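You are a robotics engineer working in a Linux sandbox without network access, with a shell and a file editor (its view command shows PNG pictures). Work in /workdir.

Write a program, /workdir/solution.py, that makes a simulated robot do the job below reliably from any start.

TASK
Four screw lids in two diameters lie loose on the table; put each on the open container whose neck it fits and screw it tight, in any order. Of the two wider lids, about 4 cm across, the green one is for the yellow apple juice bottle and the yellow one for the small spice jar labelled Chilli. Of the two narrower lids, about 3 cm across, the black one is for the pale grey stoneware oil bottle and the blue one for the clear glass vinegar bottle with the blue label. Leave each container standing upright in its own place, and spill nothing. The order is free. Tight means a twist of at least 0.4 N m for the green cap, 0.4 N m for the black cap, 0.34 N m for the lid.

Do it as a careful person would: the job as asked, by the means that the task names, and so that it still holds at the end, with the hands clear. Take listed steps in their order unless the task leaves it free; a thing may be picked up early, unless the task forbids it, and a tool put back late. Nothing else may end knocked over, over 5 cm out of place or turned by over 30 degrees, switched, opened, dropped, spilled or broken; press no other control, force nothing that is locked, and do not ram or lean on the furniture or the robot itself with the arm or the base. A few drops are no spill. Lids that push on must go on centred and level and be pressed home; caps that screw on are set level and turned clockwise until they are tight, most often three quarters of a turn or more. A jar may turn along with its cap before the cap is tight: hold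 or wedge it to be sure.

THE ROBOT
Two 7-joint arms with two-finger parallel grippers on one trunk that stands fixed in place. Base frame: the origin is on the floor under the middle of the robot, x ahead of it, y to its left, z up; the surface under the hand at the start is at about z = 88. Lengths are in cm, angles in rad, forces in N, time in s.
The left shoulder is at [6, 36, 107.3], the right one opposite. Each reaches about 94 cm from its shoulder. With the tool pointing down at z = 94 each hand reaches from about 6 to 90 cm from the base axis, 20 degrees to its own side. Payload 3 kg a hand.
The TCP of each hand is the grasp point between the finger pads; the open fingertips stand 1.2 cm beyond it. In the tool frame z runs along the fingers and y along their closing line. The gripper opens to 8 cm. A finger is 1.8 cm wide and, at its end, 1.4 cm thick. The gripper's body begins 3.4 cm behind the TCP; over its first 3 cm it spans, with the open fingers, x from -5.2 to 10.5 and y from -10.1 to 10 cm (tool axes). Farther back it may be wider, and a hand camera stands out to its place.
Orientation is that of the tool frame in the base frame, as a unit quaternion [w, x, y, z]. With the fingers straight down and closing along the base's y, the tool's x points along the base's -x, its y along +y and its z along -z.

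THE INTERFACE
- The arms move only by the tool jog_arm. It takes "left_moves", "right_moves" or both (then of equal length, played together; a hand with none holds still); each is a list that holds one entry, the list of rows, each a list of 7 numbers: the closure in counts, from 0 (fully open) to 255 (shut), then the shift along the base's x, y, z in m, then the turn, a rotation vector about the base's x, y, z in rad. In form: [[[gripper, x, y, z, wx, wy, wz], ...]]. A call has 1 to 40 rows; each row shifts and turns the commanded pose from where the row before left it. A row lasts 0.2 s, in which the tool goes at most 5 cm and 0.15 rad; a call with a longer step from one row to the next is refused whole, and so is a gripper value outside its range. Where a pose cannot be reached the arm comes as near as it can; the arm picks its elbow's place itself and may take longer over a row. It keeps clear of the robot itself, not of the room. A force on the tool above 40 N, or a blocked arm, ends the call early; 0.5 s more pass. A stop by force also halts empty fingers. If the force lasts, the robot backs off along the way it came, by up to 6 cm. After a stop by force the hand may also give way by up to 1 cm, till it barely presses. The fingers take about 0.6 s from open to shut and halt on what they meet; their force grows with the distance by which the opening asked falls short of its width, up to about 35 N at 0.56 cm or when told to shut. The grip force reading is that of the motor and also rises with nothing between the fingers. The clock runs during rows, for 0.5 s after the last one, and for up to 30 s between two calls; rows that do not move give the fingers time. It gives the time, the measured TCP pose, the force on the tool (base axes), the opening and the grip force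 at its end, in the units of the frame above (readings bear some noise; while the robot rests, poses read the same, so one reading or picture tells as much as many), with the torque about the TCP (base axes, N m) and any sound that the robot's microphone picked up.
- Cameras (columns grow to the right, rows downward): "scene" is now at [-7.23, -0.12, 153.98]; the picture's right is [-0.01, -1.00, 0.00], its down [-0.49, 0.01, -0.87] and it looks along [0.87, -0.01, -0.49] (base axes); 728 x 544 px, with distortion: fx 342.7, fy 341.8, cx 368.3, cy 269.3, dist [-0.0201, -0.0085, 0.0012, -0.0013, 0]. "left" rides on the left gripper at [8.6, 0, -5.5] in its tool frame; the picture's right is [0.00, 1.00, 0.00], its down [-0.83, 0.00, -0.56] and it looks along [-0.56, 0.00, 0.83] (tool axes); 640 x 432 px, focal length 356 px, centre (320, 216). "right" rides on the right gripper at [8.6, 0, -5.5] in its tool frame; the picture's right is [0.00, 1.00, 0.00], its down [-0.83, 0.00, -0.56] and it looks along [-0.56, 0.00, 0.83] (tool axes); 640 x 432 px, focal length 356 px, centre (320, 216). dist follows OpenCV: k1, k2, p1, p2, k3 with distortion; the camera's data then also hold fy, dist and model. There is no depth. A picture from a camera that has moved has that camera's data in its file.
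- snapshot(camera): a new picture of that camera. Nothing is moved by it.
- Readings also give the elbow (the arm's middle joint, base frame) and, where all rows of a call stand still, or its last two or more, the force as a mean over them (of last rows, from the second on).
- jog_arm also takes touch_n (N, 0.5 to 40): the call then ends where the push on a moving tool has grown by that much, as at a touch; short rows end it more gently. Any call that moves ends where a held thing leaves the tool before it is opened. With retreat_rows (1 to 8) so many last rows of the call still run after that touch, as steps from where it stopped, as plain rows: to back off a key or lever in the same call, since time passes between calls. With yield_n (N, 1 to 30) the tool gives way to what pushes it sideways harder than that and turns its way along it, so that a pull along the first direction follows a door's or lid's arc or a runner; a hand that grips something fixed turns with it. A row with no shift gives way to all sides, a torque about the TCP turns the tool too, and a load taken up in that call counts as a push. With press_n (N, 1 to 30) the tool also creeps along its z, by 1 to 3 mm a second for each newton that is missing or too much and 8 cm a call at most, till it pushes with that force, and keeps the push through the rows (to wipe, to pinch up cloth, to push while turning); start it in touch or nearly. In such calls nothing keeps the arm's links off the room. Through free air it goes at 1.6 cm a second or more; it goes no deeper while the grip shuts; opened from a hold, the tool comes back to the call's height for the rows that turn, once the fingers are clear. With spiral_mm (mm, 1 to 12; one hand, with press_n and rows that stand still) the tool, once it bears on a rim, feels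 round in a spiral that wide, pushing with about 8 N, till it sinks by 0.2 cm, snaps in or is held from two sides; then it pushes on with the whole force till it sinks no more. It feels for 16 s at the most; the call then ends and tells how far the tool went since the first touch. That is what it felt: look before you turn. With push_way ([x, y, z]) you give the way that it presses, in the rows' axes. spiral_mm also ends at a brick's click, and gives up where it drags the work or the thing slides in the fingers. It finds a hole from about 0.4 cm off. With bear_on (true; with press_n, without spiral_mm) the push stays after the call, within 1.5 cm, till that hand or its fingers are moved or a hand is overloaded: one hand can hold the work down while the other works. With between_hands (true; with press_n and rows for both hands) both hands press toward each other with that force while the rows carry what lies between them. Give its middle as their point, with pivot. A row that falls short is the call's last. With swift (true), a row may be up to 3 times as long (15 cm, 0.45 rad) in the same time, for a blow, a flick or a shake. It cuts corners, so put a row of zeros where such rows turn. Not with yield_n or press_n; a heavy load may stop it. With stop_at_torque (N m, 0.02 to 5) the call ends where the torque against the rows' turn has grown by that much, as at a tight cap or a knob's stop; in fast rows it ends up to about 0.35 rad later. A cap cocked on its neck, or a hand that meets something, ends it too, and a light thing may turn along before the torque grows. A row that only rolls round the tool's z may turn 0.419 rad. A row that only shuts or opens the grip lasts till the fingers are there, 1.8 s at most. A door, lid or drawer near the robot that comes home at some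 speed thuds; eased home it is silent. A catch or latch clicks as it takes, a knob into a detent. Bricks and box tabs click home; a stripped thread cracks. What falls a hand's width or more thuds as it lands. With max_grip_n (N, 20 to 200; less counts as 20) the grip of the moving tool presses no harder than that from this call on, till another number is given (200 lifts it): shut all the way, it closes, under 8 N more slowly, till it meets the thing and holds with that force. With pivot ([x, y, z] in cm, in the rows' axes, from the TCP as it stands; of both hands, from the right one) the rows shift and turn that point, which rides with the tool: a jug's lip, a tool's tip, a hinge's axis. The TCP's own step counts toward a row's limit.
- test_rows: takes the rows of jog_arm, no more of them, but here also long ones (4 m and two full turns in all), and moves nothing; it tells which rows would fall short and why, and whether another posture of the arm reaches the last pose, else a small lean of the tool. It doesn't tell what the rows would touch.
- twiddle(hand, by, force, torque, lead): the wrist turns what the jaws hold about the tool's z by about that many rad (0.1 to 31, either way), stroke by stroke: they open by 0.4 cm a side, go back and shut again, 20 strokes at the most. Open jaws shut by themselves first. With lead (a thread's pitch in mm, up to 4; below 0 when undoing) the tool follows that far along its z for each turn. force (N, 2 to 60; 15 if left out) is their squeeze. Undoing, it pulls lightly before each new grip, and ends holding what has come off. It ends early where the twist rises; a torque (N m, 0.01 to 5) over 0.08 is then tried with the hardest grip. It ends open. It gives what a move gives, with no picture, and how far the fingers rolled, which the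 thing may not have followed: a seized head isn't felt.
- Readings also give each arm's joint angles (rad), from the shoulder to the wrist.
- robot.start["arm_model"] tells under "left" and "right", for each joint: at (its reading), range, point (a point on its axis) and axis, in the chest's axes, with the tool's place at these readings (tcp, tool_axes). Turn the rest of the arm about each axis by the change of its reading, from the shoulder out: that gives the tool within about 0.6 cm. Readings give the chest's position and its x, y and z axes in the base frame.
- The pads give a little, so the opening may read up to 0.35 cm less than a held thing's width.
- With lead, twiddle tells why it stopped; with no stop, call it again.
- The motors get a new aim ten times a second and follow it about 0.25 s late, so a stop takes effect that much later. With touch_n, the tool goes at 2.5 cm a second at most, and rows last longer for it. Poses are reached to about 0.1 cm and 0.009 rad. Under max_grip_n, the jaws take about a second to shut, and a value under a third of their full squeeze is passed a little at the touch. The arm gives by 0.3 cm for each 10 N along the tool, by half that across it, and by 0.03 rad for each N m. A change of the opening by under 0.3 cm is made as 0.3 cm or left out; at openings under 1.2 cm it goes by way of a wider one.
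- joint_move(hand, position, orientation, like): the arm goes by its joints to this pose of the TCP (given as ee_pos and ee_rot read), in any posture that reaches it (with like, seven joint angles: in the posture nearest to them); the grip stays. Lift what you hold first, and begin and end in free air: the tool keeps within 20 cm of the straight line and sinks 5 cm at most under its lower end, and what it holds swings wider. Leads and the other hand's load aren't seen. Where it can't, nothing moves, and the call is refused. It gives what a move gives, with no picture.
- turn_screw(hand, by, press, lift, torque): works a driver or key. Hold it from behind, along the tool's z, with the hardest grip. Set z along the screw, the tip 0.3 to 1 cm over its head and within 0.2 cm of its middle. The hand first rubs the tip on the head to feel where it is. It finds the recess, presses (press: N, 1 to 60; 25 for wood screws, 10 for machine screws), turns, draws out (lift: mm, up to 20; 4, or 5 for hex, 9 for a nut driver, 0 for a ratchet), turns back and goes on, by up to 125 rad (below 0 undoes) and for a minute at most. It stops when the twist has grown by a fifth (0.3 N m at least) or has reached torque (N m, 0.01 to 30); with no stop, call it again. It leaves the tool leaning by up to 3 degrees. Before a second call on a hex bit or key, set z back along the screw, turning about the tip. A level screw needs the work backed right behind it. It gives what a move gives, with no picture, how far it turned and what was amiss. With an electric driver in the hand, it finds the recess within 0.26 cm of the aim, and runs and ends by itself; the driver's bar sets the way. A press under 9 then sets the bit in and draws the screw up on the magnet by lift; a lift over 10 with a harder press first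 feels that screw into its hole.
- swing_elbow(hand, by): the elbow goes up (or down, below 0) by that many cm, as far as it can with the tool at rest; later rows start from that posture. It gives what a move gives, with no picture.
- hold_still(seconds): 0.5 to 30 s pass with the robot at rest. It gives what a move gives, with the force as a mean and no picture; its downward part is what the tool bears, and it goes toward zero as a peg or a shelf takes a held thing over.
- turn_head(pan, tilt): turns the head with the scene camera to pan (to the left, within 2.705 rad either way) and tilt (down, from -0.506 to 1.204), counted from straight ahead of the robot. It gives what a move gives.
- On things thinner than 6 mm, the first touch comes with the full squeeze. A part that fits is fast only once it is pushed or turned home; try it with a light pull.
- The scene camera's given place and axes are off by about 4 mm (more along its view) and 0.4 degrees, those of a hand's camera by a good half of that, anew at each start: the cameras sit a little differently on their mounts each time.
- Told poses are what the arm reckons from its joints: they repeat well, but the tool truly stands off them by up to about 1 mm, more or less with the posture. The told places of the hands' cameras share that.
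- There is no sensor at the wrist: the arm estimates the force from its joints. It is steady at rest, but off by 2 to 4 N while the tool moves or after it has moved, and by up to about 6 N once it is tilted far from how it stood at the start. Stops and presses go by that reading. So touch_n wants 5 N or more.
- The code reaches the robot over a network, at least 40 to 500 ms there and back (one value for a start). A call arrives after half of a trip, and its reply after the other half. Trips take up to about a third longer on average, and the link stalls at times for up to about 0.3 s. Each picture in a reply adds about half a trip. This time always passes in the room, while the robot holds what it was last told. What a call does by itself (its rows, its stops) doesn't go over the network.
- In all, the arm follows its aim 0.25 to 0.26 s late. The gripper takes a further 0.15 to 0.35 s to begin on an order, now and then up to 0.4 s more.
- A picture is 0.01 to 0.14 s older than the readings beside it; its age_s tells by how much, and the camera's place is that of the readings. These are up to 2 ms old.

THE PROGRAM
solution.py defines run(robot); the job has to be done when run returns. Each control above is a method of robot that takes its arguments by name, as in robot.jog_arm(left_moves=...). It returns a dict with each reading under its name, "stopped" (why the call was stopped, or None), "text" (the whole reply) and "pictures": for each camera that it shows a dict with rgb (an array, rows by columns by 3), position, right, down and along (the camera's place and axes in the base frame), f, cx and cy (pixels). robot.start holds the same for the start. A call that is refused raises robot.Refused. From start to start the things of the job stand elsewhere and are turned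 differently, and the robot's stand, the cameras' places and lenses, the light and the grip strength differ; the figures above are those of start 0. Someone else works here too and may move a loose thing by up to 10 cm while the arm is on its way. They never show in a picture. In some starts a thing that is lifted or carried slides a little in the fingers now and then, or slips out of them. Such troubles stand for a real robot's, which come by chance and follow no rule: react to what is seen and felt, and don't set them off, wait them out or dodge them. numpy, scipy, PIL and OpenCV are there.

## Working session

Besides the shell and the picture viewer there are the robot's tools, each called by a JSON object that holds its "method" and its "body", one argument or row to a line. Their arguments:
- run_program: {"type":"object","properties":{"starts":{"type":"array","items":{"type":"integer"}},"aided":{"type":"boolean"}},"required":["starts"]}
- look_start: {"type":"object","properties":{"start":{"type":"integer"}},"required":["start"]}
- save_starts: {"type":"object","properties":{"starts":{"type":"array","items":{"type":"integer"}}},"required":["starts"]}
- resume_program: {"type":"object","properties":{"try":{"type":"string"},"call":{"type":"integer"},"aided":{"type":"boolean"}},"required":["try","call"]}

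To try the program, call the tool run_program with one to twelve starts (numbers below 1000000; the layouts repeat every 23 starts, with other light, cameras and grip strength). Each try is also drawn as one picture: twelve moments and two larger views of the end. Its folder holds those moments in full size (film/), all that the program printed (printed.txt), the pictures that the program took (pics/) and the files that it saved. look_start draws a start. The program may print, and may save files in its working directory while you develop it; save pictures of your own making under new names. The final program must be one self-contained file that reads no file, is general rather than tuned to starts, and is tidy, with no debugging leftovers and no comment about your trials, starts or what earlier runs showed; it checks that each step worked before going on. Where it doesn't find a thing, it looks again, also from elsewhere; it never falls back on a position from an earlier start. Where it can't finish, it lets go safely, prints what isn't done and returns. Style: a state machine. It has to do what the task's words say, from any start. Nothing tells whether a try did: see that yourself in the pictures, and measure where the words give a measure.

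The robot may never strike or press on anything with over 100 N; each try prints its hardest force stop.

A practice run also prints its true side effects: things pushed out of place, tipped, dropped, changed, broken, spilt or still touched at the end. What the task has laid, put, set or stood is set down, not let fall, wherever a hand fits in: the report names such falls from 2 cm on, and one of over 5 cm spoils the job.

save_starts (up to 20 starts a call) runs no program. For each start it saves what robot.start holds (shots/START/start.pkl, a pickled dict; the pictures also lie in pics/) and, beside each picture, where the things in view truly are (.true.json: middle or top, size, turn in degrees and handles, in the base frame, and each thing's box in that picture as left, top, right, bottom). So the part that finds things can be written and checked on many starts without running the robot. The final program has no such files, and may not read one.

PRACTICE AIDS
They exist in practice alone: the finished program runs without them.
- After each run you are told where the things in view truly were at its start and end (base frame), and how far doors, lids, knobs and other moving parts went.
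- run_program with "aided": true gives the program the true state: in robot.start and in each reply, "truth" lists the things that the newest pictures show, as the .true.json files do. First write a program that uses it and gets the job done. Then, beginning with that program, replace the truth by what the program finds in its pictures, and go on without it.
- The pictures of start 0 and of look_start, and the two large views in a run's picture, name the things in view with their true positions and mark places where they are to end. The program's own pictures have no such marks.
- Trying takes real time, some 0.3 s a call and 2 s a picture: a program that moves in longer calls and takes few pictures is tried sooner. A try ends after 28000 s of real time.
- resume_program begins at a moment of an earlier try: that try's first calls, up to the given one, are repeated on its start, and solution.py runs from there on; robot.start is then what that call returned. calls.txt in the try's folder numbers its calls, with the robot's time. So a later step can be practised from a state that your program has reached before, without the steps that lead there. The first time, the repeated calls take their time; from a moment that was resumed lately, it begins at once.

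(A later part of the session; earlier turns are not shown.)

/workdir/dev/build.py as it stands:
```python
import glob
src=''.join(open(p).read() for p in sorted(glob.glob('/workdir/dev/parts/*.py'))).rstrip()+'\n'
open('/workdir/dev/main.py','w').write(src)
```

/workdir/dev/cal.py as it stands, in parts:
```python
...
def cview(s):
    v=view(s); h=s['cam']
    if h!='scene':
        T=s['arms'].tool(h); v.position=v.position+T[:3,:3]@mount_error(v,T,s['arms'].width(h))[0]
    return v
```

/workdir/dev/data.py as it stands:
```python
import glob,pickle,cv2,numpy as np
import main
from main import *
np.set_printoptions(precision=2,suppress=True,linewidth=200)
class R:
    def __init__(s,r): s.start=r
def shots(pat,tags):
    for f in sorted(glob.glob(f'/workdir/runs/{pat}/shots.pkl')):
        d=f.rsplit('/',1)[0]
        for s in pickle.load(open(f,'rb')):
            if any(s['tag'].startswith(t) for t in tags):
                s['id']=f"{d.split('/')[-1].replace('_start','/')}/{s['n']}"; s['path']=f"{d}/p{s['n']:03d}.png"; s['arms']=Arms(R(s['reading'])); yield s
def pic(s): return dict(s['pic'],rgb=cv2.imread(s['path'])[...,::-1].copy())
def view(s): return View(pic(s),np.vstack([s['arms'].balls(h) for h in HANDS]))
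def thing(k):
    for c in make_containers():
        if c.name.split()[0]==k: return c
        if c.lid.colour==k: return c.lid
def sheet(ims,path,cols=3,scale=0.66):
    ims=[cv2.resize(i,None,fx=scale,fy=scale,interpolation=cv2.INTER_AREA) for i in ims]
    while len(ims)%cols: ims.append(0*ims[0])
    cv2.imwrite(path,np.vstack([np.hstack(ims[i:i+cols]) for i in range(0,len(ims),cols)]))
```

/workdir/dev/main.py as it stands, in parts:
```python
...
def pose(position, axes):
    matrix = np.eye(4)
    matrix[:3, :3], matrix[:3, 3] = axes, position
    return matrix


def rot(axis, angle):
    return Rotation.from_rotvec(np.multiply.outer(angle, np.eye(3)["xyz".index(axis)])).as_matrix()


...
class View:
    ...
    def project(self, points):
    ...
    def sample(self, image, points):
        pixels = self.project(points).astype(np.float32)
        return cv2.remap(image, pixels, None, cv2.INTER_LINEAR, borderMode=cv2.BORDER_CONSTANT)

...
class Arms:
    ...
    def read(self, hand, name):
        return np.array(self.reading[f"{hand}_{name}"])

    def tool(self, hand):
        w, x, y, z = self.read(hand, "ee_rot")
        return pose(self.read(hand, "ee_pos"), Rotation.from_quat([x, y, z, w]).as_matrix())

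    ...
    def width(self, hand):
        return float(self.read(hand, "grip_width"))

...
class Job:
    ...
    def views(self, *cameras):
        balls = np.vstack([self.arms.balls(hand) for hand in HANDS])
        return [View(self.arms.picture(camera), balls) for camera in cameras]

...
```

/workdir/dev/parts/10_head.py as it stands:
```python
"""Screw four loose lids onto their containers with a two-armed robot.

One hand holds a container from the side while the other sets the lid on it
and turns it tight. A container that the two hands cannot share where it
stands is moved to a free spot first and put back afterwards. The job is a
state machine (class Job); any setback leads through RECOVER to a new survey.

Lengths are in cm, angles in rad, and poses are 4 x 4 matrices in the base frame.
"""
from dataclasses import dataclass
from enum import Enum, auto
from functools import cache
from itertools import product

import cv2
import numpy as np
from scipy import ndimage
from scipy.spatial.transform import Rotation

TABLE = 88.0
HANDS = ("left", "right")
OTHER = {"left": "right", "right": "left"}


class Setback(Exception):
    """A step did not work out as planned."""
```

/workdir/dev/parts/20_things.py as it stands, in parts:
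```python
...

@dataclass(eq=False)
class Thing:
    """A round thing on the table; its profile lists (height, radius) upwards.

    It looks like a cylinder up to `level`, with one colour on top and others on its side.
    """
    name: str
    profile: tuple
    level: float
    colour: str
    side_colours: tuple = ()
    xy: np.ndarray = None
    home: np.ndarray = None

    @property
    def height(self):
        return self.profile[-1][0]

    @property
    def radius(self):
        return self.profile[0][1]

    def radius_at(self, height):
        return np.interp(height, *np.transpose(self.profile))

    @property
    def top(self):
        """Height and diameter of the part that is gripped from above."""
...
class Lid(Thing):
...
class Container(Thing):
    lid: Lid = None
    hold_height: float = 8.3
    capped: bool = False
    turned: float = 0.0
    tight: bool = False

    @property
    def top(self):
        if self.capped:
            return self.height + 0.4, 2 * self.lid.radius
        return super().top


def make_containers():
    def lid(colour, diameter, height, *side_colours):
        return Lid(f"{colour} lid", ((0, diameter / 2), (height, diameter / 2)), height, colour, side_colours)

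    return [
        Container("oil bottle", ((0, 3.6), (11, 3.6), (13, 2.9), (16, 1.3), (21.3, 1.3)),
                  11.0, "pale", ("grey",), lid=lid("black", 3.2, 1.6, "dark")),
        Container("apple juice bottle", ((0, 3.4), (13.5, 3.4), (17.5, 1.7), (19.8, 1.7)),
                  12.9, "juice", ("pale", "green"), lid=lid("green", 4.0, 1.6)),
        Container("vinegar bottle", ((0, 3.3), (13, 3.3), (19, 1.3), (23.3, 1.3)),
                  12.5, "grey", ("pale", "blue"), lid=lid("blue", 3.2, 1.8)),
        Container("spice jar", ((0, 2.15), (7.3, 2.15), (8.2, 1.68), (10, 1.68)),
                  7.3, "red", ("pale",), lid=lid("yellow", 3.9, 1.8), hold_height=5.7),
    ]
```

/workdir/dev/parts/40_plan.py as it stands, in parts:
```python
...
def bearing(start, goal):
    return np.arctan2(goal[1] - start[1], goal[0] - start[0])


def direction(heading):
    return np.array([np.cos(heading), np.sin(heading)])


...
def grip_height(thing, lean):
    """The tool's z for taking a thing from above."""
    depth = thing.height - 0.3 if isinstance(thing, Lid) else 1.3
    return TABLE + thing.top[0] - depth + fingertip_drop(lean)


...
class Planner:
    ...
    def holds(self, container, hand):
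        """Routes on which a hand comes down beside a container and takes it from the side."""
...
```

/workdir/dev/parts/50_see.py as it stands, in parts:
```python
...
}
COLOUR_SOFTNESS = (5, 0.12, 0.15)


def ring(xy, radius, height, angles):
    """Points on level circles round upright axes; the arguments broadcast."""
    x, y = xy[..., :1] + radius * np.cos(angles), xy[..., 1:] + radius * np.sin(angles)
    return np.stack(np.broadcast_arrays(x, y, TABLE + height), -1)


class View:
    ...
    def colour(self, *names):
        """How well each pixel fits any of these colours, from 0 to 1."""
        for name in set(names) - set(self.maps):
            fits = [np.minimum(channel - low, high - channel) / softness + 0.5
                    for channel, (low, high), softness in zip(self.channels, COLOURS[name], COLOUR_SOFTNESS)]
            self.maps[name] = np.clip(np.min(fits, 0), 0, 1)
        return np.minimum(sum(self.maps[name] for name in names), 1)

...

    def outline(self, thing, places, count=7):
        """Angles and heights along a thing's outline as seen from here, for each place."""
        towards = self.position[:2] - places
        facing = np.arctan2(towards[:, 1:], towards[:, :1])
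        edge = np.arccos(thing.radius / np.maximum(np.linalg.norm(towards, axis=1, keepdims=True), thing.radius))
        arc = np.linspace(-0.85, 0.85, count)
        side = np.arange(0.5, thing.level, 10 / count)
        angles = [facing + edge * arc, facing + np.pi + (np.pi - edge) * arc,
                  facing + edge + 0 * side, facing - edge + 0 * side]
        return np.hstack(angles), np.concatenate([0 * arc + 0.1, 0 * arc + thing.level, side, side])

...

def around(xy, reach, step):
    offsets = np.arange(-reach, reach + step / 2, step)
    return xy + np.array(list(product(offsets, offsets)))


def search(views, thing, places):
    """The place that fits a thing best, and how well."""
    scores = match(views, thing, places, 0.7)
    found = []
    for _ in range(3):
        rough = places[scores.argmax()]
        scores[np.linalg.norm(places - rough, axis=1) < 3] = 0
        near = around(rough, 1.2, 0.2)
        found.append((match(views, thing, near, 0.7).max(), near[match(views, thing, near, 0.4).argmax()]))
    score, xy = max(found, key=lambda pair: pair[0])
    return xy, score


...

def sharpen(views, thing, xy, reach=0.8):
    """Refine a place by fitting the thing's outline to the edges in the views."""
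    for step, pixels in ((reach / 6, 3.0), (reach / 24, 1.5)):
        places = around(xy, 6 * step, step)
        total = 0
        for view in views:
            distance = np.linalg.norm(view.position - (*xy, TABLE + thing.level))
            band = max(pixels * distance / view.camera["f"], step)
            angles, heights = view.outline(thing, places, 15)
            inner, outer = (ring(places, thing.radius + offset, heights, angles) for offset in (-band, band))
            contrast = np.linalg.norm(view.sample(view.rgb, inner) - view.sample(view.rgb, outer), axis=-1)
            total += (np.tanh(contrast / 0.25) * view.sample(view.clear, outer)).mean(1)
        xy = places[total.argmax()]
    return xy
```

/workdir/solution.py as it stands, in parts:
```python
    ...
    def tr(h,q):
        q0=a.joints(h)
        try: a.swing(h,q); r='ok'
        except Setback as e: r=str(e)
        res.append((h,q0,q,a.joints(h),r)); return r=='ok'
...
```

```bash
cd /workdir/dev; export OMP_NUM_THREADS=1 OPENBLAS_NUM_THREADS=1; cat > t16.py <<'E'
from cal import *
import collections
acc=collections.defaultdict(list)
for s in shots('01[1-9]*',('seat:',)):
    k=s['tag'].split(':')[1]; t=thing(k); v=cview(s); tr=np.array(s['truth'][k]['centre'][:2])
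    d=v.position[:2]-tr; f=np.arctan2(d[1],d[0])
    u=np.arange(-3,3,0.02); U,V=np.meshgrid(u,np.arange(-4.5,3.5,0.02))
    h={'oil':19.4,'apple':18.0,'vinegar':21.3,'spice':10}[k]
    P=np.dstack([tr[0]-V*np.cos(f)-U*np.sin(f),tr[1]-V*np.sin(f)+U*np.cos(f),0*U+88+h])
    acc[k].append(v.sample(v.rgb,P))
cols=[]
for k in ('oil','apple','vinegar','spice'):
    im=(np.vstack([acc[k][-1],np.mean(acc[k],0)])*255).astype('u1')[...,::-1].copy(); print(k,len(acc[k]))
    r={'oil':1.58,'apple':2.0,'vinegar':1.55,'spice':1.68}[k]
    for a in np.arange(0,6.28,.3):
        for y in (225,625): cv2.circle(im,(int(150+50*r*np.cos(a)),int(y+50*r*np.sin(a))),1,(255,0,255),-1)
    cols.append(im)
cv2.imwrite('../out/unwrap.png',np.hstack(cols))
E
python3 t16.py
```

```text
oil 8
apple 4
vinegar 4
spice 4
```

View /workdir/out/unwrap.png

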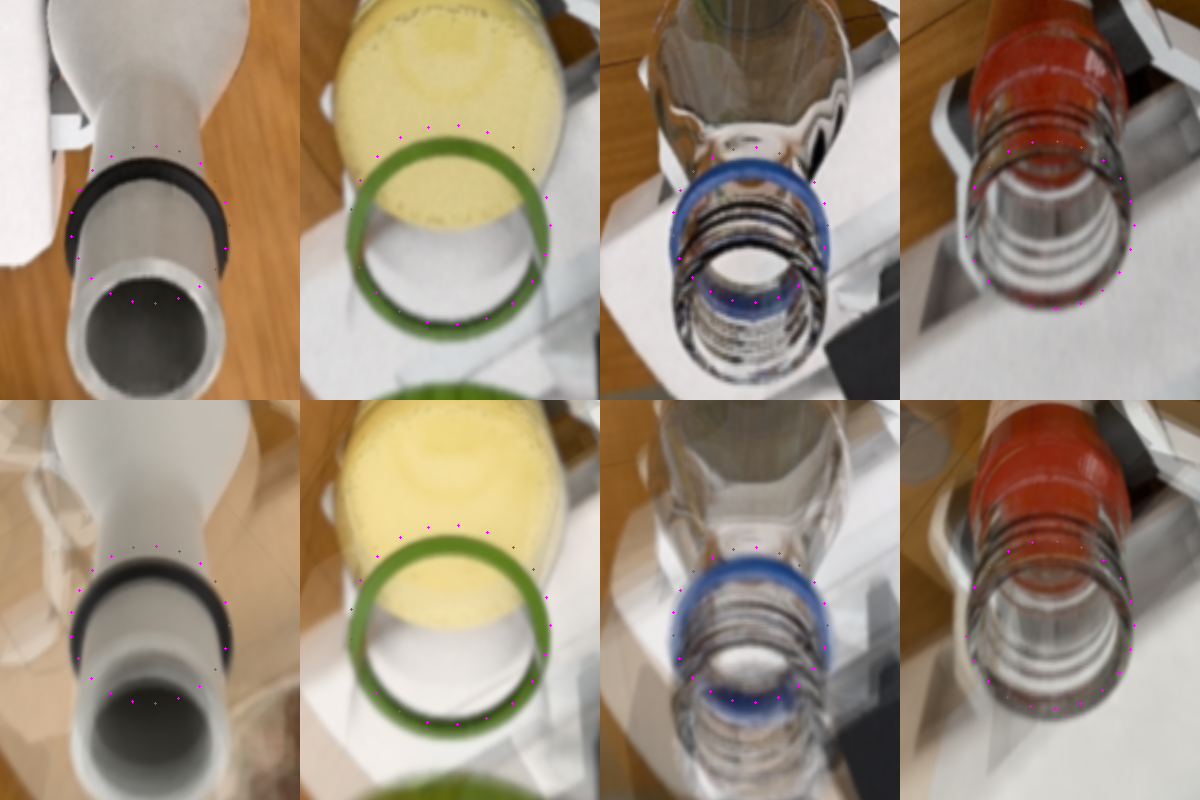

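```bash
cd /workdir/dev; export OMP_NUM_THREADS=1 OPENBLAS_NUM_THREADS=1; cat t5.py | head -40; python3 - <<'E'
import re
p='parts/20_things.py'; s=open(p).read()
a=s.index('@dataclass(eq=False)\nclass Thing'); b=s.index('    @property\n    def height')
s=s[:a]+'''@dataclass
class Drum:
    """What the cameras see of a thing: an upright cylinder between two heights over the table.

    `colour` is that of its top, and `bands` are the heights at which the colour of its side changes.
    """
    radius: float
    low: float
    high: float
    colour: str
    side_colours: tuple = ()
    bands: tuple = ()

    def lifted(self, height):
        return replace(self, low=self.low + height, high=self.high + height)


@dataclass(eq=False)
class Thing:
    """A round thing on the table; its profile lists (height, radius) upwards."""
    name: str
    profile: tuple
    drum: Drum
    xy: np.ndarray = None
    home: np.ndarray = None

'''+s[b:]
s=s.replace("    lid: Lid = None\n","    lid: Lid = None\n    collar: Drum = None\n")
a=s.index('def make_containers')
s=s[:a]+'''def make_containers():
    def lid(colour, radius, height, *side_colours):
        return Lid(f"{colour} lid", ((0, radius), (height, radius)),
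                   Drum(radius, 0.05, height, colour, side_colours))

    return [
        Container("oil bottle", ((0, 3.6), (11, 3.6), (13, 2.9), (16, 1.3), (21.3, 1.3)),
                  Drum(3.6, 0.3, 11.0, "pale", ("grey",)),
                  lid=lid("black", 1.6, 1.6, "dark"), collar=Drum(1.6, 19.7, 20.0, "black")),
        Container("apple juice bottle", ((0, 3.4), (13.5, 3.4), (17.5, 1.7), (19.8, 1.7)),
                  Drum(3.4, 0.7, 13.3, "juice", ("pale", "green"), (3.6, 4.35, 10.8, 11.6)),
                  lid=lid("green", 2.0, 1.6), collar=Drum(2.0, 18.3, 18.6, "green")),
        Container("vinegar bottle", ((0, 3.3), (13, 3.3), (19, 1.3), (23.3, 1.3)),
                  Drum(3.3, 2.0, 12.5, "grey", ("pale", "blue"), (12.35,)),
                  lid=lid("blue", 1.6, 1.8), collar=Drum(1.58, 21.6, 21.9, "blue")),
        Container("spice jar", ((0, 2.15), (7.3, 2.15), (8.2, 1.68), (10, 1.68)),
                  Drum(2.12, 0.4, 7.2, "red", ("pale",)),
                  lid=lid("yellow", 1.95, 1.8), hold_height=5.7),
    ]


'''
open(p,'w').write(s)
p='parts/10_head.py'; s=open(p).read(); s=s.replace("import dataclass","import dataclass, replace"); open(p,'w').write(s)

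p='parts/50_see.py'; s=open(p).read()
a=s.index('    def outline('); b=s.index('def around(')
s=s[:a]+'''    def outline(self, drum, places, band, count=7):
        """Points just inside and just outside a drum's outline as seen from here, for each place."""
        towards = self.position[:2] - places
        facing = np.arctan2(towards[:, 1:], towards[:, :1])
        edge = np.arccos(drum.radius / np.maximum(np.linalg.norm(towards, axis=1, keepdims=True), drum.radius))
        arc = np.linspace(-0.85, 0.85, count)
        side = np.arange(drum.low + 0.5, drum.high, 10 / count)
        angles = np.hstack([facing + np.pi + (np.pi - edge) * arc, facing + edge + 0 * side,
                            facing - edge + 0 * side] + [facing + edge * arc] * (1 + len(drum.bands)))
        heights = np.concatenate([0 * arc + drum.high, side, side, np.repeat((drum.low, *drum.bands), count)])
        return (ring(places, drum.radius + offset, heights, angles) for offset in (-band, band))

    def evidence(self, drum, places, band):
        """For each place: how well the drum's top and outline fit, and how much of each is in sight."""
        top = np.concatenate([ring(places, share * drum.radius, drum.high, np.arange(count) * 2 * np.pi / count)
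                              for share, count in ((0.25, 3), (0.65, 7))], 1)
        inner, outer = self.outline(replace(drum, bands=()), places, band)
        body = self.colour(drum.colour, *drum.side_colours)
        apart = 0.4 * (1 - self.sample(body, outer)) + 0.6 * self.sample(self.colour("wood"), outer)
        fits = (self.sample(self.colour(drum.colour), top), self.sample(body, inner) * apart)
        in_sight = (self.sample(self.clear, top), self.sample(self.clear, inner) * self.sample(self.clear, outer))
        return np.array([[(fit * seen).mean(1) for fit, seen in zip(fits, in_sight)],
                         [seen.mean(1) for seen in in_sight]])


def match(views, drum, places, band):
    """How well a drum at each place explains the views, from 0 to 1."""
    fit, in_sight = sum(view.evidence(drum, places, band) for view in views)
    return np.sqrt((fit / np.maximum(in_sight + 0.1, 0.7)).prod(0))


'''+s[b:]
s=s.replace('''def search(views, thing, places):
    """The place that fits a thing best, and how well."""
    scores = match(views, thing, places, 0.7)''','''def search(views, drum, places):
    """The place that fits a drum best, and how well."""
    scores = match(views, drum, places, 0.7)''').replace("found.append((match(views, thing, near, 0.7).max(), near[match(views, thing, near, 0.4).argmax()]))","found.append((match(views, drum, near, 0.7).max(), near[match(views, drum, near, 0.4).argmax()]))")
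a=s.index('def sharpen(')
s=s[:a]+'''def sharpen(views, drum, xy, reach=0.8):
    """Refine a place by fitting the drum's outline to the edges in the views."""
    for reach, step in ((reach, 0.1), (0.15, 0.03)):
        places = around(xy, reach, step)
        total = 0
        for view in views:
            distance = np.linalg.norm(view.position - (*xy, TABLE + drum.high))
            inner, outer = view.outline(drum, places, max(2 * distance / view.camera["f"], step), 15)
            contrast = np.linalg.norm(view.sample(view.rgb, inner) - view.sample(view.rgb, outer), axis=-1)
            total += (np.tanh(contrast / 0.25) * view.sample(view.clear, outer)).mean(1)
        xy = places[total.argmax()]
    return xy


def mount_error(view, tool, opening):
    """How far a hand's camera sits from its told place (tool axes), by the seams of the finger pads."""
    along = np.linspace(0.2, 1.5, 8)[:, None]
    seam = np.vstack([along * (0, 0, 1), along * (-1, 0, 0)]) + PAD_CORNER + (0, opening / 2, 0)
    grey = np.log(view.rgb.mean(2) + 0.05)
    error = np.zeros(3)
    for reach, step in ((0.96, 0.12), (0.16, 0.04), (0.06, 0.015)):
        errors = around(error, reach, step)
        contrast = 0
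        for side, outward in product((1, -1), repeat=2):
            points = (seam + (0, outward * max(step, 0.05), 0)) * (1, side, 1) - errors[:, None]
            contrast += outward * view.sample(grey, points @ tool[:3, :3].T + tool[:3, 3])
        error = errors[np.tanh(contrast / 2).mean(1).argmax()]
    return error


'''
s=s.replace('''def around(xy, reach, step):
    offsets = np.arange(-reach, reach + step / 2, step)
    return xy + np.array(list(product(offsets, offsets)))''','''def around(centre, reach, step):
    offsets = np.arange(-reach, reach + step / 2, step)
    return centre + np.array(list(product(offsets, repeat=len(centre))))''')
s=s.replace("COLOUR_SOFTNESS = (5, 0.12, 0.15)\n","COLOUR_SOFTNESS = (5, 0.12, 0.15)\nPAD_CORNER = (0.85, 0.86, -0.5)   # of a shut finger's pad, in the tool frame\n")
open(p,'w').write(s)
E
python3 build.py
cat > cal.py <<'E'
from data import *
def cview(s):
    v=view(s); h=s['cam']
    if h!='scene':
        T=s['arms'].tool(h); v.position=v.position+T[:3,:3]@mount_error(v,T,s['arms'].width(h))
    return v
E
cat > t11.py <<'E'
from cal import *
import collections
rng=np.random.default_rng(0); by=collections.defaultdict(list)
for s in shots(sys.argv[1] if len(sys.argv)>1 else '01[1-9]*',('hold:','fetch:','carry:')):
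    if s['id'].startswith('013/1/2') and 'blue' in s['tag']: continue
    k=s['tag'].split(':')[1]; t=thing(k); v=cview(s); tr=np.array(s['truth'][k]['centre'][:2])
    sh=sharpen([v],t.drum,tr+rng.uniform(-.8,.8,2),1.5)
    d=tr-v.position[:2]; d/=np.linalg.norm(d); A=np.array([d,[-d[1],d[0]]])
    ev=v.evidence(t.drum,sh[None],0.5)[...,0]; off=max(match([v],t.drum,sharpen([v],t.drum,tr+4*direction(a),1.5)[None],0.5)[0] for a in range(6))
    by[s['tag'][0]+k].append([*(A@(sh-tr)),match([v],t.drum,sh[None],0.5)[0],*(ev[0]/ev[1]),off])
    if np.linalg.norm(sh-tr)>0.35: print(s['id'],s['tag'],A@(sh-tr))
for k,r in by.items(): r=np.array(r); print(k,len(r),'err',r[:,:2].mean(0),r[:,:2].std(0),'min',r[:,2:5].min(0),'off',r[:,5].max().round(2))
E
sed -i 's/^import glob,pickle/import sys,glob,pickle/' data.py; python3 t11.py
```

```text
from main import *
import pickle,json,sys,time,glob
np.set_printoptions(precision=2,suppress=True,linewidth=200)
L=json.load(open('layouts.json'))
def balls(r): return np.vstack([body_balls(h,np.array(r[h+'_joint angles']),r[h+'_grip_width'])[0] for h in HANDS])
def load(kind,s,i=0):
    if kind=='shots': r=pickle.load(open(f'../shots/{s}/start.pkl','rb')); pics=r['pictures']
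    else: d=pickle.load(open(f'../runs/{kind}_start{s}/survey.pkl','rb'))[i]; r=d['reading']; pics=d['pics']
    return [View(p,balls(r)) for p in pics.values()]
def truth(s,t): return np.array(L[str(s%23)][t.colour if isinstance(t,Lid) else t.name.split()[0]])
if __name__=='__main__':
  places=GRID[8:62,18:-18].reshape(-1,2)
  kind=sys.argv[1]
  for s in range(int(sys.argv[2]),int(sys.argv[3])):
    views=load(kind,s); lay=Layout(); out=f'{s:2d}'; t0=time.time()
    for t in lay.containers+lay.lids:
        xy,sc=search(views,t,places); tr=truth(s,t)
        xy2,sc2=search(views,t,places[np.linalg.norm(places-tr,axis=1)>4])
        e=np.linalg.norm(xy-tr); out+=f' |{t.name[:3]} {e:.1f} {sc:.2f}/{sc2:.2f}'+(f'{xy2.round()}' if sc2>sc-0.2 else '')
        t.xy=tr
        for v in views: v.hide(t)
    map_table(views,lay); print(out,'edge',lay.front-lay.lids[0].xy[0],'%.1fs'%(time.time()-t0))
    if kind!='shots': pickle.dump((lay.front,lay.clutter_gap),open(f'maps/{s}.pkl','wb'))Traceback (most recent call last):
  File "/workdir/dev/t11.py", line 6, in <module>
    k=s['tag'].split(':')[1]; t=thing(k); v=cview(s); tr=np.array(s['truth'][k]['centre'][:2])
                                ~~~~~^^^
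  File "/workdir/dev/data.py", line 18, in thing
    if c.lid.colour==k: return c.lid
       ^^^^^^^^^^^^
AttributeError: 'Lid' object has no attribute 'colour'
```

```bash
cd /workdir/dev; export OMP_NUM_THREADS=1 OPENBLAS_NUM_THREADS=1; sed -i 's/c.lid.colour/c.lid.drum.colour/' data.py t1.py; sed -i 's/t.colour if/t.drum.colour if/' spy.py t5.py; python3 t11.py
```

```text
013/3/93 hold:spice [-0.39  0.01]
013/8/232 hold:spice [0.39 0.13]
fblack 8 err [ 0.1  -0.01] [0.06 0.02] min [0.85 1.   0.87] off 0.0
hoil 8 err [ 0.04 -0.05] [0.06 0.05] min [0.7 1.  0.6] off 0.55
fgreen 8 err [ 0.09 -0.04] [0.07 0.02] min [0.81 1.   0.78] off 0.25
happle 6 err [-0.11 -0.01] [0.06 0.03] min [0.2  0.13 0.34] off 0.46
fblue 4 err [ 0.05 -0.03] [0.03 0.03] min [0.89 1.   0.95] off 0.15
hvinegar 4 err [-0.11 -0.03] [0.05 0.05] min [0.55 1.   0.37] off 0.39
fyellow 5 err [ 0.12 -0.02] [0.07 0.02] min [0.87 1.   0.91] off 0.28
hspice 5 err [0.06 0.03] [0.27 0.07] min [0.51 0.51 0.53] off 0.44
cblack 1 err [ 0.21 -0.05] [0. 0.] min [0.88 1.   0.93] off 0.05
capple 1 err [ 0.1  -0.06] [0. 0.] min [0.67 0.9  0.6 ] off 0.35
```

```bash
cd /workdir/dev; export OMP_NUM_THREADS=1 OPENBLAS_NUM_THREADS=1; python3 - <<'E'
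p='parts/50_see.py'; s=open(p).read()
a=s.index('def sharpen('); b=s.index('def mount_error')
s=s[:a]+'''def sharpen(views, drum, xy, reach=0.8):
    """The nearby place at which a drum's outline lies best on edges, and how well, from 0 to 1."""
    for reach, step in ((reach, 0.1), (0.15, 0.03)):
        places = around(xy, reach, step)
        total = in_sight = 0
        for view in views:
            distance = np.linalg.norm(view.position - (*xy, TABLE + drum.high))
            inner, outer = view.outline(drum, places, max(2 * distance / view.camera["f"], step), 15)
            contrast = np.linalg.norm(view.sample(view.rgb, inner) - view.sample(view.rgb, outer), axis=-1)
            coloured = view.sample(view.colour(drum.colour, *drum.side_colours), inner)
            seen = view.sample(view.clear, outer)
            total += (np.tanh(contrast / 0.2) * (0.3 + 0.7 * coloured) * seen).mean(1)
            in_sight += seen.mean(1)
        xy = places[total.argmax()]
    return xy, total.max() / max(in_sight[total.argmax()], 0.6)


'''+s[b:]
open(p,'w').write(s)
p='parts/20_things.py'; s=open(p).read()
s=s.replace('Drum(2.12, 0.4, 7.2, "red", ("pale",))','Drum(2.12, 0.4, 7.2, "red", ("pale",), (5.75,))'); open(p,'w').write(s)
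E
python3 build.py
cat > t11.py <<'E'
from cal import *
import collections
rng=np.random.default_rng(0); by=collections.defaultdict(list)
for s in shots(sys.argv[1] if len(sys.argv)>1 else '01[1-9]*',('hold:','fetch:','carry:')):
    if s['id'].startswith('013/1/2') and 'blue' in s['tag']: continue
    k=s['tag'].split(':')[1]; t=thing(k); v=cview(s); tr=np.array(s['truth'][k]['centre'][:2])
    sh,sc=sharpen([v],t.drum,tr+rng.uniform(-.8,.8,2),1.5)
    d=tr-v.position[:2]; d/=np.linalg.norm(d); A=np.array([d,[-d[1],d[0]]])
    off=max(sharpen([v],t.drum,tr+r*direction(a),1.5)[1] for a in range(6) for r in(3,5))
    by[s['tag'][0]+k].append([*(A@(sh-tr)),sc,off])
    if np.linalg.norm(sh-tr)>0.35: print(s['id'],s['tag'],A@(sh-tr))
for k,r in by.items(): r=np.array(r); print(k,len(r),'err',r[:,:2].mean(0),r[:,:2].std(0),'score',r[:,2].min().round(2),r[:,2].mean().round(2),'off',r[:,3].max().round(2))
E
python3 t11.py
```

```text
012/4/87 fetch:green [ 1.17 -0.02]
012/4/195 hold:vinegar [0.55 0.15]
013/11/72 fetch:green [ 0.98 -0.06]
013/13/210 hold:spice [0.38 0.08]
013/3/227 carry:apple [ 1.31 -0.05]
013/3/246 fetch:green [ 1.35 -0.06]
fblack 8 err [ 0.14 -0.01] [0.05 0.03] score 0.48 0.53 off 0.44
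hoil 8 err [ 0.09 -0.04] [0.06 0.06] score 0.3 0.48 off 0.43
fgreen 8 err [ 0.47 -0.05] [0.55 0.02] score 0.33 0.36 off 0.35
happle 6 err [-0.12 -0.02] [0.08 0.04] score 0.4 0.5 off 0.38
fblue 4 err [ 0.1  -0.11] [0.08 0.03] score 0.43 0.44 off 0.38
hvinegar 4 err [0.05 0.02] [0.29 0.09] score 0.58 0.66 off 0.52
fyellow 5 err [ 0.13 -0.03] [0.07 0.02] score 0.6 0.66 off 0.46
hspice 5 err [0.06 0.01] [0.17 0.05] score 0.34 0.48 off 0.42
cblack 1 err [ 0.21 -0.05] [0. 0.] score 0.58 0.58 off 0.25
capple 1 err [ 1.31 -0.05] [0. 0.] score 0.44 0.44 off 0.44
```

```bash
cd /workdir/dev; export OMP_NUM_THREADS=1 OPENBLAS_NUM_THREADS=1; python3 - <<'E'
p='parts/50_see.py'; s=open(p).read()
a=s.index('def sharpen('); b=s.index('def mount_error')
s=s[:a]+'''def sharpen(views, drum, xy, reach):
    """The nearby place at which a drum's outline lies best on the edges in the views."""
    for reach, step in ((reach, 0.1), (0.15, 0.03)):
        places = around(xy, reach, step)
        total = 0
        for view in views:
            distance = np.linalg.norm(view.position - (*xy, TABLE + drum.high))
            inner, outer = view.outline(drum, places, max(2 * distance / view.camera["f"], step), 15)
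            contrast = np.linalg.norm(view.sample(view.rgb, inner) - view.sample(view.rgb, outer), axis=-1)
            total += (np.tanh(contrast / 0.25) * view.sample(view.clear, outer)).mean(1)
        xy = places[total.argmax()]
    return xy


def footing(view, drum, xy):
    """How well the near side of a drum rises from the bare table at a place, from 0 to 1."""
    angles = bearing(xy, view.position) + np.linspace(-1.1, 1.1, 15)
    body = view.sample(view.colour("table"), ring(xy[None], drum.radius - 0.1, drum.low + 0.6, angles))
    table = view.sample(view.colour("wood"), ring(xy[None], drum.radius + 0.6, 0, angles))
    return ((1 - body) * table).mean()


'''+s[b:]
open(p,'w').write(s)
E
python3 build.py
cat > t11.py <<'E'
from cal import *
import collections
rng=np.random.default_rng(0); by=collections.defaultdict(list)
for s in shots(sys.argv[1] if len(sys.argv)>1 else '01[1-9]*',('hold:',)):
    k=s['tag'].split(':')[1]; t=thing(k); v=cview(s); tr=np.array(s['truth'][k]['centre'][:2])
    sh=sharpen([v],t.drum,tr+rng.uniform(-.8,.8,2),1.5); sc=footing(v,t.drum,sh)
    d=tr-v.position[:2]; d/=np.linalg.norm(d); A=np.array([d,[-d[1],d[0]]])
    off=[sharpen([v],t.drum,tr+r*direction(a),1.5) for a in range(6) for r in(2.5,4)]
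    off=max(footing(v,t.drum,o) for o in off if np.linalg.norm(o-tr)>0.8)
    by[s['tag'][0]+k].append([*(A@(sh-tr)),sc,off])
    if np.linalg.norm(sh-tr)>0.35: print(s['id'],s['tag'],A@(sh-tr))
for k,r in by.items(): r=np.array(r); print(k,len(r),'err',r[:,:2].mean(0),r[:,:2].std(0),'score',r[:,2],'off',r[:,3])
E
python3 t11.py
```

```text
012/4/286 hold:spice [-0.39  0.01]
hoil 8 err [ 0.04 -0.04] [0.06 0.06] score [0.64 0.6  0.88 0.8  0.79 0.9  0.82 0.87] off [0.49 0.56 0.87 0.85 0.65 0.65 0.78 0.81]
happle 6 err [-0.1  -0.01] [0.06 0.03] score [0.91 0.9  0.9  1.   0.84 0.74] off [0.63 0.76 0.51 0.24 0.5  0.8 ]
hvinegar 4 err [-0.11 -0.03] [0.06 0.06] score [0.99 1.   1.   1.  ] off [0.75 0.56 0.73 0.64]
hspice 5 err [-0.15  0.03] [0.15 0.03] score [0.95 1.   1.   1.   1.  ] off [0.29 0.62 0.38 0.74 1.  ]
```

```bash
cd /workdir/dev; export OMP_NUM_THREADS=1 OPENBLAS_NUM_THREADS=1; python3 - <<'E'
p='parts/50_see.py'; s=open(p).read()
a=s.index('def sharpen('); b=s.index('def mount_error')
s=s[:a]+'''def edge_fit(views, drum, places, step):
    """How well the outline of a drum at each of these nearby places lies on edges in the views."""
    total = 0
    for view in views:
        distance = np.linalg.norm(view.position - (*places.mean(0), TABLE + drum.high))
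        inner, outer = view.outline(drum, places, max(2 * distance / view.camera["f"], step), 15)
        contrast = np.linalg.norm(view.sample(view.rgb, inner) - view.sample(view.rgb, outer), axis=-1)
        total += (np.tanh(contrast / 0.25) * view.sample(view.clear, outer)).mean(1)
    return total


def sharpen(views, drum, xy, reach):
    """The nearby place at which a drum's outline fits the edges best."""
    for reach, step in ((reach, 0.1), (0.15, 0.03)):
        places = around(xy, reach, step)
        xy = places[edge_fit(views, drum, places, step).argmax()]
    return xy


'''+s[b:]
open(p,'w').write(s)
E
python3 build.py
cat > t11.py <<'E'
from cal import *
import collections
rng=np.random.default_rng(0); by=collections.defaultdict(list)
for s in shots(sys.argv[1] if len(sys.argv)>1 else '01[1-9]*',('hold:',)):
    k=s['tag'].split(':')[1]; t=thing(k); v=cview(s); tr=np.array(s['truth'][k]['centre'][:2])
    P=around(tr,7,0.15); P=P[np.linalg.norm(P-v.position[:2],axis=1)>6]; F=edge_fit([v],t.drum,P,0.15); D=np.linalg.norm(P-tr,axis=1)
    by[k].append([F[D<0.5].max(),F[D>1].max(),F[D>2.5].max()])
for k,r in by.items(): r=np.array(r); print(k,r[:,0],r[:,1]/r[:,0],r[:,2]/r[:,0],sep='\n   ')
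E
python3 t11.py
```

```text
oil
   [0.6  0.62 0.67 0.69 0.62 0.69 0.7  0.66]
   [0.62 0.73 0.65 0.55 0.61 0.59 0.72 0.62]
   [0.62 0.73 0.65 0.5  0.61 0.59 0.72 0.62]
apple
   [0.84 0.83 0.78 0.82 0.83 0.8 ]
   [0.57 0.56 0.55 0.56 0.54 0.53]
   [0.51 0.52 0.48 0.54 0.48 0.46]
vinegar
   [0.77 0.81 0.82 0.79]
   [0.75 0.72 0.74 0.73]
   [0.69 0.66 0.68 0.71]
spice
   [0.59 0.67 0.67 0.64 0.73]
   [0.86 0.82 0.88 0.84 0.79]
   [0.86 0.82 0.88 0.84 0.79]
```

```bash
cd /workdir/dev; export OMP_NUM_THREADS=1 OPENBLAS_NUM_THREADS=1; python3 - <<'E'
p='parts/50_see.py'; s=open(p).read()
a=s.index('def mount_error')
s=s[:a]+'''def spot(view, drum, xy):
    """Where a close view shows a drum that is expected near a place, and how clearly."""
    places = around(xy, 4.5, 0.15)
    inner, _ = view.outline(replace(drum, bands=()), places, 0.45)
    coloured = view.sample(view.colour(drum.colour, *drum.side_colours), inner).mean(1)
    scores = edge_fit([view], drum, places, 0.12) * coloured
    return sharpen([view], drum, places[scores.argmax()], 0.2), scores.max()


'''+s[a:]
open(p,'w').write(s)
E
python3 build.py
cat > t11.py <<'E'
from cal import *
import collections,time
rng=np.random.default_rng(0); by=collections.defaultdict(list); t0=time.time(); n=0
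for s in shots(sys.argv[1] if len(sys.argv)>1 else '01[1-9]*',('hold:','fetch:','carry:')):
    if s['id'].startswith('013/1/2') and 'blue' in s['tag']: continue
    k=s['tag'].split(':')[1]; t=thing(k); v=cview(s); tr=np.array(s['truth'][k]['centre'][:2])
    sh,sc=spot(v,t.drum,tr+rng.uniform(-.8,.8,2)); n+=1
    d=tr-v.position[:2]; d/=np.linalg.norm(d); A=np.array([d,[-d[1],d[0]]])
    P=around(tr,7,0.15); P=P[(np.linalg.norm(P-v.position[:2],axis=1)>6)&(np.linalg.norm(P-tr,axis=1)>1)]
    inner,_=v.outline(replace(t.drum,bands=()),P,0.45); off=(v.sample(v.colour(t.drum.colour,*t.drum.side_colours),inner).mean(1)*edge_fit([v],t.drum,P,.12)).max()
    by[s['tag'][0]+k].append([*(A@(sh-tr)),sc,off/sc])
    if np.linalg.norm(sh-tr)>0.35: print(s['id'],s['tag'],A@(sh-tr))
for k,r in sorted(by.items()): r=np.array(r); print(k,len(r),'err',r[:,:2].mean(0),r[:,:2].std(0),'score',r[:,2].min().round(2),'ratio',r[:,3].max().round(2))
print((time.time()-t0)/n)
E
python3 t11.py
```

```text
013/1/152 hold:spice [ 0.45 -0.04]
capple 1 err [ 0.1  -0.06] [0. 0.] score 0.41 ratio 0.75
cblack 1 err [ 0.21 -0.04] [0. 0.] score 0.79 ratio 0.2
fblack 8 err [ 0.1  -0.01] [0.06 0.03] score 0.67 ratio 0.32
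fblue 4 err [ 0.06 -0.03] [0.03 0.03] score 0.72 ratio 0.39
fgreen 8 err [ 0.1  -0.04] [0.07 0.02] score 0.44 ratio 0.57
fyellow 5 err [ 0.12 -0.03] [0.07 0.03] score 0.69 ratio 0.4
happle 6 err [-0.1  0. ] [0.07 0.03] score 0.46 ratio 0.61
hoil 8 err [ 0.04 -0.04] [0.06 0.06] score 0.46 ratio 0.79
hspice 5 err [0.01 0.01] [0.24 0.06] score 0.36 ratio 0.95
hvinegar 4 err [-0.12 -0.03] [0.04 0.05] score 0.59 ratio 0.89
0.16021195888519288
```

```bash
cd /workdir/dev; export OMP_NUM_THREADS=1 OPENBLAS_NUM_THREADS=1; python3 - <<'E'
p='parts/50_see.py'; s=open(p).read()
s=s.replace("    scores = edge_fit([view], drum, places, 0.12) * coloured\n","    scores = edge_fit([view], drum, places, 0.12) * coloured / (1 + 0.1 * np.linalg.norm(places - xy, axis=1))\n")
a=s.index('def mount_error')
s=s[:a]+'''def find_neck(view, container):
    """Where a view from above shows the neck of a container that the other hand holds."""
    collar = container.collar
    if collar is None:
        return sharpen([view], container.drum, container.xy, 0.5)
    places = around(container.xy, 0.9, 0.03)
    angles = bearing(container.xy, view.position) + np.linspace(-1.7, 1.7, 31)
    inner, outer = (view.sample(view.colour(collar.colour), ring(places, collar.radius + offset, collar.low, angles))
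                    for offset in (-0.12, 0.12))
    scores = (inner - outer).mean(1)
    return places[scores.argmax()] if scores.max() > 0.3 else container.xy


def find_held_lid(view, lid, upright):
    """The pose of a held lid's underside, which would be `upright` had the lid not slid in the fingers."""
    arc = np.linspace(-1.05, 1.05, 15)
    outward = np.c_[np.cos(np.r_[arc, arc + np.pi]), np.sin(np.r_[arc, arc + np.pi]), np.zeros(30)]
    rims = lid.radius * outward + np.repeat([0, lid.height], 15)[:, None] * (0, 0, 1)
    best = np.zeros(3)
    for reach, step in ((0.9, 0.1), (0.15, 0.03)):
        slides = around(best, reach, step)
        turns = upright[:3, :3] @ rot("y", slides[:, 1] / 2)
        origins = upright[:3, 3] + slides * (1, 0, 1) @ upright[:3, :3].T
        inner, outer = (view.sample(view.rgb, (rims + offset * outward) @ turns.transpose(0, 2, 1) + origins[:, None])
                        for offset in (-max(step, 0.07), max(step, 0.07)))
        scores = np.tanh(np.linalg.norm(inner - outer, axis=-1) / 0.15).mean(1) - 0.05 * abs(slides).sum(1)
        i = scores.argmax()
        best = slides[i]
    return pose(origins[i], turns[i]), best, scores[i]


'''+s[a:]
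open(p,'w').write(s)
E
python3 build.py
cat > t17.py <<'E'
from cal import *
import collections,time
rng=np.random.default_rng(0); by=collections.defaultdict(list)
for s in shots(sys.argv[1] if len(sys.argv)>1 else '01[1-9]*',('seat:',)):
    k=s['tag'].split(':')[1]; t=thing(k); v=cview(s); tr=np.array(s['truth'][k]['centre'][:2]); T=s['arms'].tool(s['cam'])
    t.xy=tr+rng.uniform(-.25,.25,2); n=find_neck(v,t)
    d=tr-v.position[:2]; d/=np.linalg.norm(d); A=np.array([d,[-d[1],d[0]]])
    lean=np.arcsin(-T[2,0]); lean=0.26 if lean>0.13 else 0
    up=pose(T[:3,3]-(0,0,grip_height(t.lid,lean)-TABLE),rot('z',np.arctan2(T[1,0],T[0,0])))
    P,b,sc=find_held_lid(v,t.lid,up); lt=s['truth'][t.lid.drum.colour]; e=P[:3,3]+P[:3,2]*t.lid.height/2-lt['centre']
    print(s['id'],k[:3],lean,'neck',A@(n-tr),'lid',A@e[:2],e[2].round(2),b,sc.round(2),lt['tilt'])
E
python3 t17.py
```

```text
011/4/32 oil 0.26 neck [ 0.36 -0.  ] lid [-0.32 -0.08] 0.54 [-0.07  0.14  0.53] 0.84 0
012/4/31 oil 0.26 neck [ 0.14 -0.01] lid [ 0.24 -0.04] 0.0 [-0.24 -0.03  0.03] 0.91 0
012/4/105 app 0.26 neck [ 0.15 -0.  ] lid [0.41 0.07] -0.07 [-0.34 -0.   -0.07] 0.85 0
012/4/202 vin 0 neck [-0.01  0.08] lid [0.48 0.06] -0.33 [-0.56 -0.   -0.33] 0.87 1
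012/4/293 spi 0.26 neck [0.3  0.03] lid [0.31 0.05] 0.05 [-0.33 -0.03 -0.  ] 0.89 0
012/8/31 oil 0.26 neck [ 0.08 -0.03] lid [0.13 0.06] 0.09 [-0.05 -0.07  0.04] 0.98 0
013/1/31 oil 0 neck [ 0.13 -0.02] lid [0.42 0.  ] -0.26 [-0.25 -0.06 -0.29] 0.84 1
013/1/96 app 0 neck [0.1  0.03] lid [0.24 0.06] -0.02 [-0.   -0.1  -0.07] 0.96 0
013/1/159 spi 0.26 neck [0.43 0.05] lid [ 0.66 -0.02] -0.15 [-0.58  0.1  -0.07] 0.88 0
013/11/31 oil 0.26 neck [0.19 0.05] lid [0.23 0.03] 0.04 [-0.12 -0.07 -0.06] 0.85 0
013/13/31 oil 0 neck [ 0.26 -0.  ] lid [ 0.41 -0.02] -0.07 [-0.26 -0.   -0.06] 0.85 0
013/13/92 app 0 neck [ 0.08 -0.02] lid [ 0.28 -0.02] -0.11 [-0.1 -0.  -0.1] 0.94 0
013/13/153 vin 0.26 neck [ 0.19 -0.13] lid [ 0.55 -0.08] -0.07 [-0.47 -0.   -0.1 ] 0.79 0
013/3/31 vin 0.26 neck [ 0.08 -0.04] lid [ 0.59 -0.04] -0.18 [-0.61 -0.   -0.17] 0.92 0
013/3/100 spi 0.26 neck [0.54 0.15] lid [ 0.68 -0.05] -0.15 [-0.52  0.06 -0.16] 0.9 0
013/3/183 oil 0 neck [ 0.3  -0.09] lid [ 0.31 -0.01] -0.04 [-0.35 -0.07 -0.01] 0.89 1
013/8/31 oil 0.26 neck [0.13 0.07] lid [ 0.12 -0.01] 0.03 [-0.3  -0.03 -0.  ] 0.98 0
013/8/91 app 0 neck [0.15 0.05] lid [0.25 0.07] -0.02 [-0.14 -0.   -0.07] 0.91 0
013/8/163 vin 0 neck [0.19 0.01] lid [0.52 0.01] -0.21 [-0.65 -0.01 -0.22] 0.92 1
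013/8/239 spi 0.26 neck [ 0.14 -0.01] lid [0.53 0.06] -0.11 [-0.51  0.07 -0.07] 0.87 0
```

```bash
cd /workdir/dev; export OMP_NUM_THREADS=1 OPENBLAS_NUM_THREADS=1; cat > t18.py <<'E'
from cal import *
ims=[]
for s in shots('013_start[38]',('seat:',)):
    k=s['tag'].split(':')[1]; t=thing(k); v=cview(s); c=np.array(s['truth'][t.lid.drum.colour]['centre']); im=cv2.imread(s['path'])
    im=cv2.resize(im[250:432,210:430],None,fx=1.5,fy=1.5,interpolation=cv2.INTER_CUBIC)
    for sg in(-1,1):
        for p in v.project(ring(c[:2],t.lid.radius,c[2]-88+sg*t.lid.height/2,np.arange(0,6.28,.2))): cv2.circle(im,tuple(((p-(210,250)+.5)*1.5-.5).round().astype(int)),1,(255,0,255) if sg>0 else (0,0,255),-1)
    ims.append(im); print(s['truth'][t.lid.drum.colour]['size'],end=' ')
sheet(ims,'../out/lids.png',4,1)
E
python3 t18.py
```

```text
[3.2, 3.2, 1.8] [3.9, 3.9, 1.8] [3.2, 3.2, 1.6] [3.2, 3.2, 1.6] [4.0, 4.0, 1.6] [3.2, 3.2, 1.8] [3.9, 3.9, 1.8] 
```

View /workdir/out/lids.png

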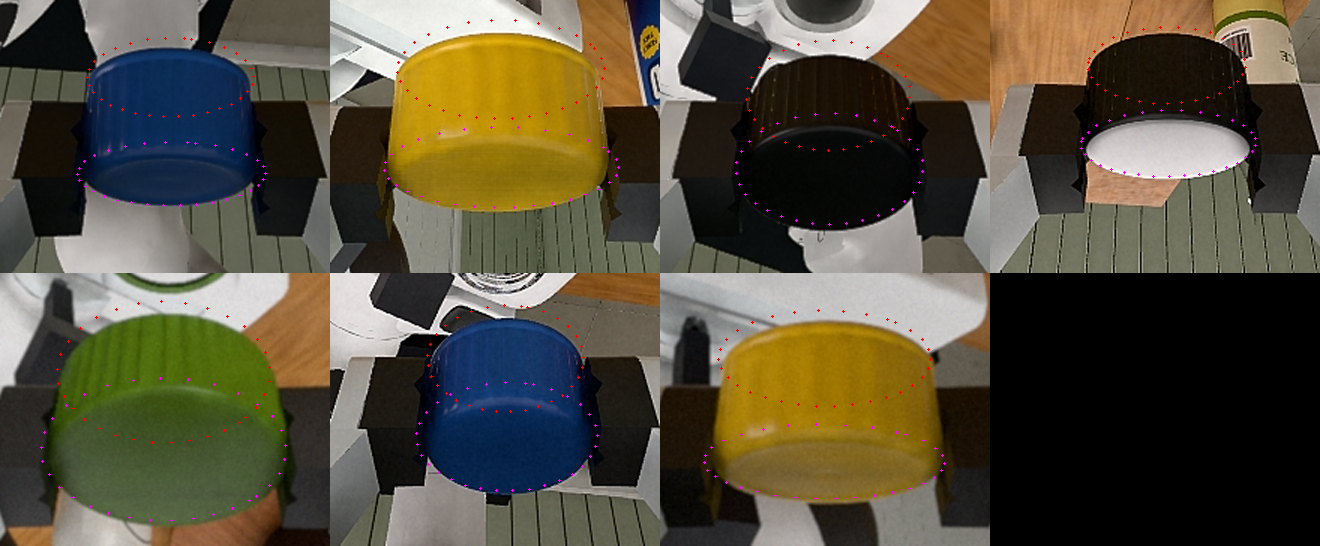

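```bash
cd /workdir/dev; export OMP_NUM_THREADS=1 OPENBLAS_NUM_THREADS=1; cat > t19.py <<'E'
from cal import *
import collections
by=collections.defaultdict(list)
Rr=np.arange(-.2,.11,.025); DX=np.arange(-.6,.61,.02)
for s in shots('01[23]*',('seat:',)):
    k=s['tag'].split(':')[1]; t=thing(k); v=cview(s); c=np.array(s['truth'][t.lid.drum.colour]['centre']); T=s['arms'].tool(s['cam'])
    lean=0.26 if -T[2,0]>0.13 else 0; z=T[2,3]-(grip_height(t.lid,lean)-TABLE)-88
    f=bearing(c,v.position); P=c[:2]+DX[:,None]*direction(f); o=[]
    for h,a in((0,f),(t.lid.height,f+np.pi)):
        A=a+np.linspace(-1.3,1.3,31)
        S=np.array([np.tanh(np.linalg.norm(v.sample(v.rgb,ring(P,t.lid.radius+r-.04,z+h,A))-v.sample(v.rgb,ring(P,t.lid.radius+r+.04,z+h,A)),axis=-1)/.15).mean(1) for r in Rr])
        i,j=np.unravel_index(S.argmax(),S.shape); o+=[Rr[i],DX[j],(DX[j]+(Rr[i] if h==0 else -Rr[i]))]
    by[t.lid.drum.colour].append(o+[z+88+t.lid.height/2-c[2]])
for k,r in by.items(): print(k,'bottom r,dx,edge; top r,dx,edge; dz',np.median(r,0),np.std(r,0))
E
python3 t19.py
```

```text
black bottom r,dx,edge; top r,dx,edge; dz [-0.03 -0.22 -0.24 -0.05 -0.18 -0.13  0.03] [0.03 0.12 0.1  0.05 0.15 0.16 0.04]
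green bottom r,dx,edge; top r,dx,edge; dz [-0.   -0.23 -0.25 -0.13 -0.25 -0.11  0.03] [0.05 0.04 0.02 0.06 0.08 0.04 0.03]
blue bottom r,dx,edge; top r,dx,edge; dz [-0.03 -0.31 -0.32 -0.16 -0.23 -0.07  0.01] [0.03 0.08 0.08 0.09 0.23 0.14 0.01]
yellow bottom r,dx,edge; top r,dx,edge; dz [ 0.04 -0.45 -0.41 -0.09 -0.47 -0.36 -0.01] [0.07 0.12 0.06 0.08 0.11 0.16 0.05]
```

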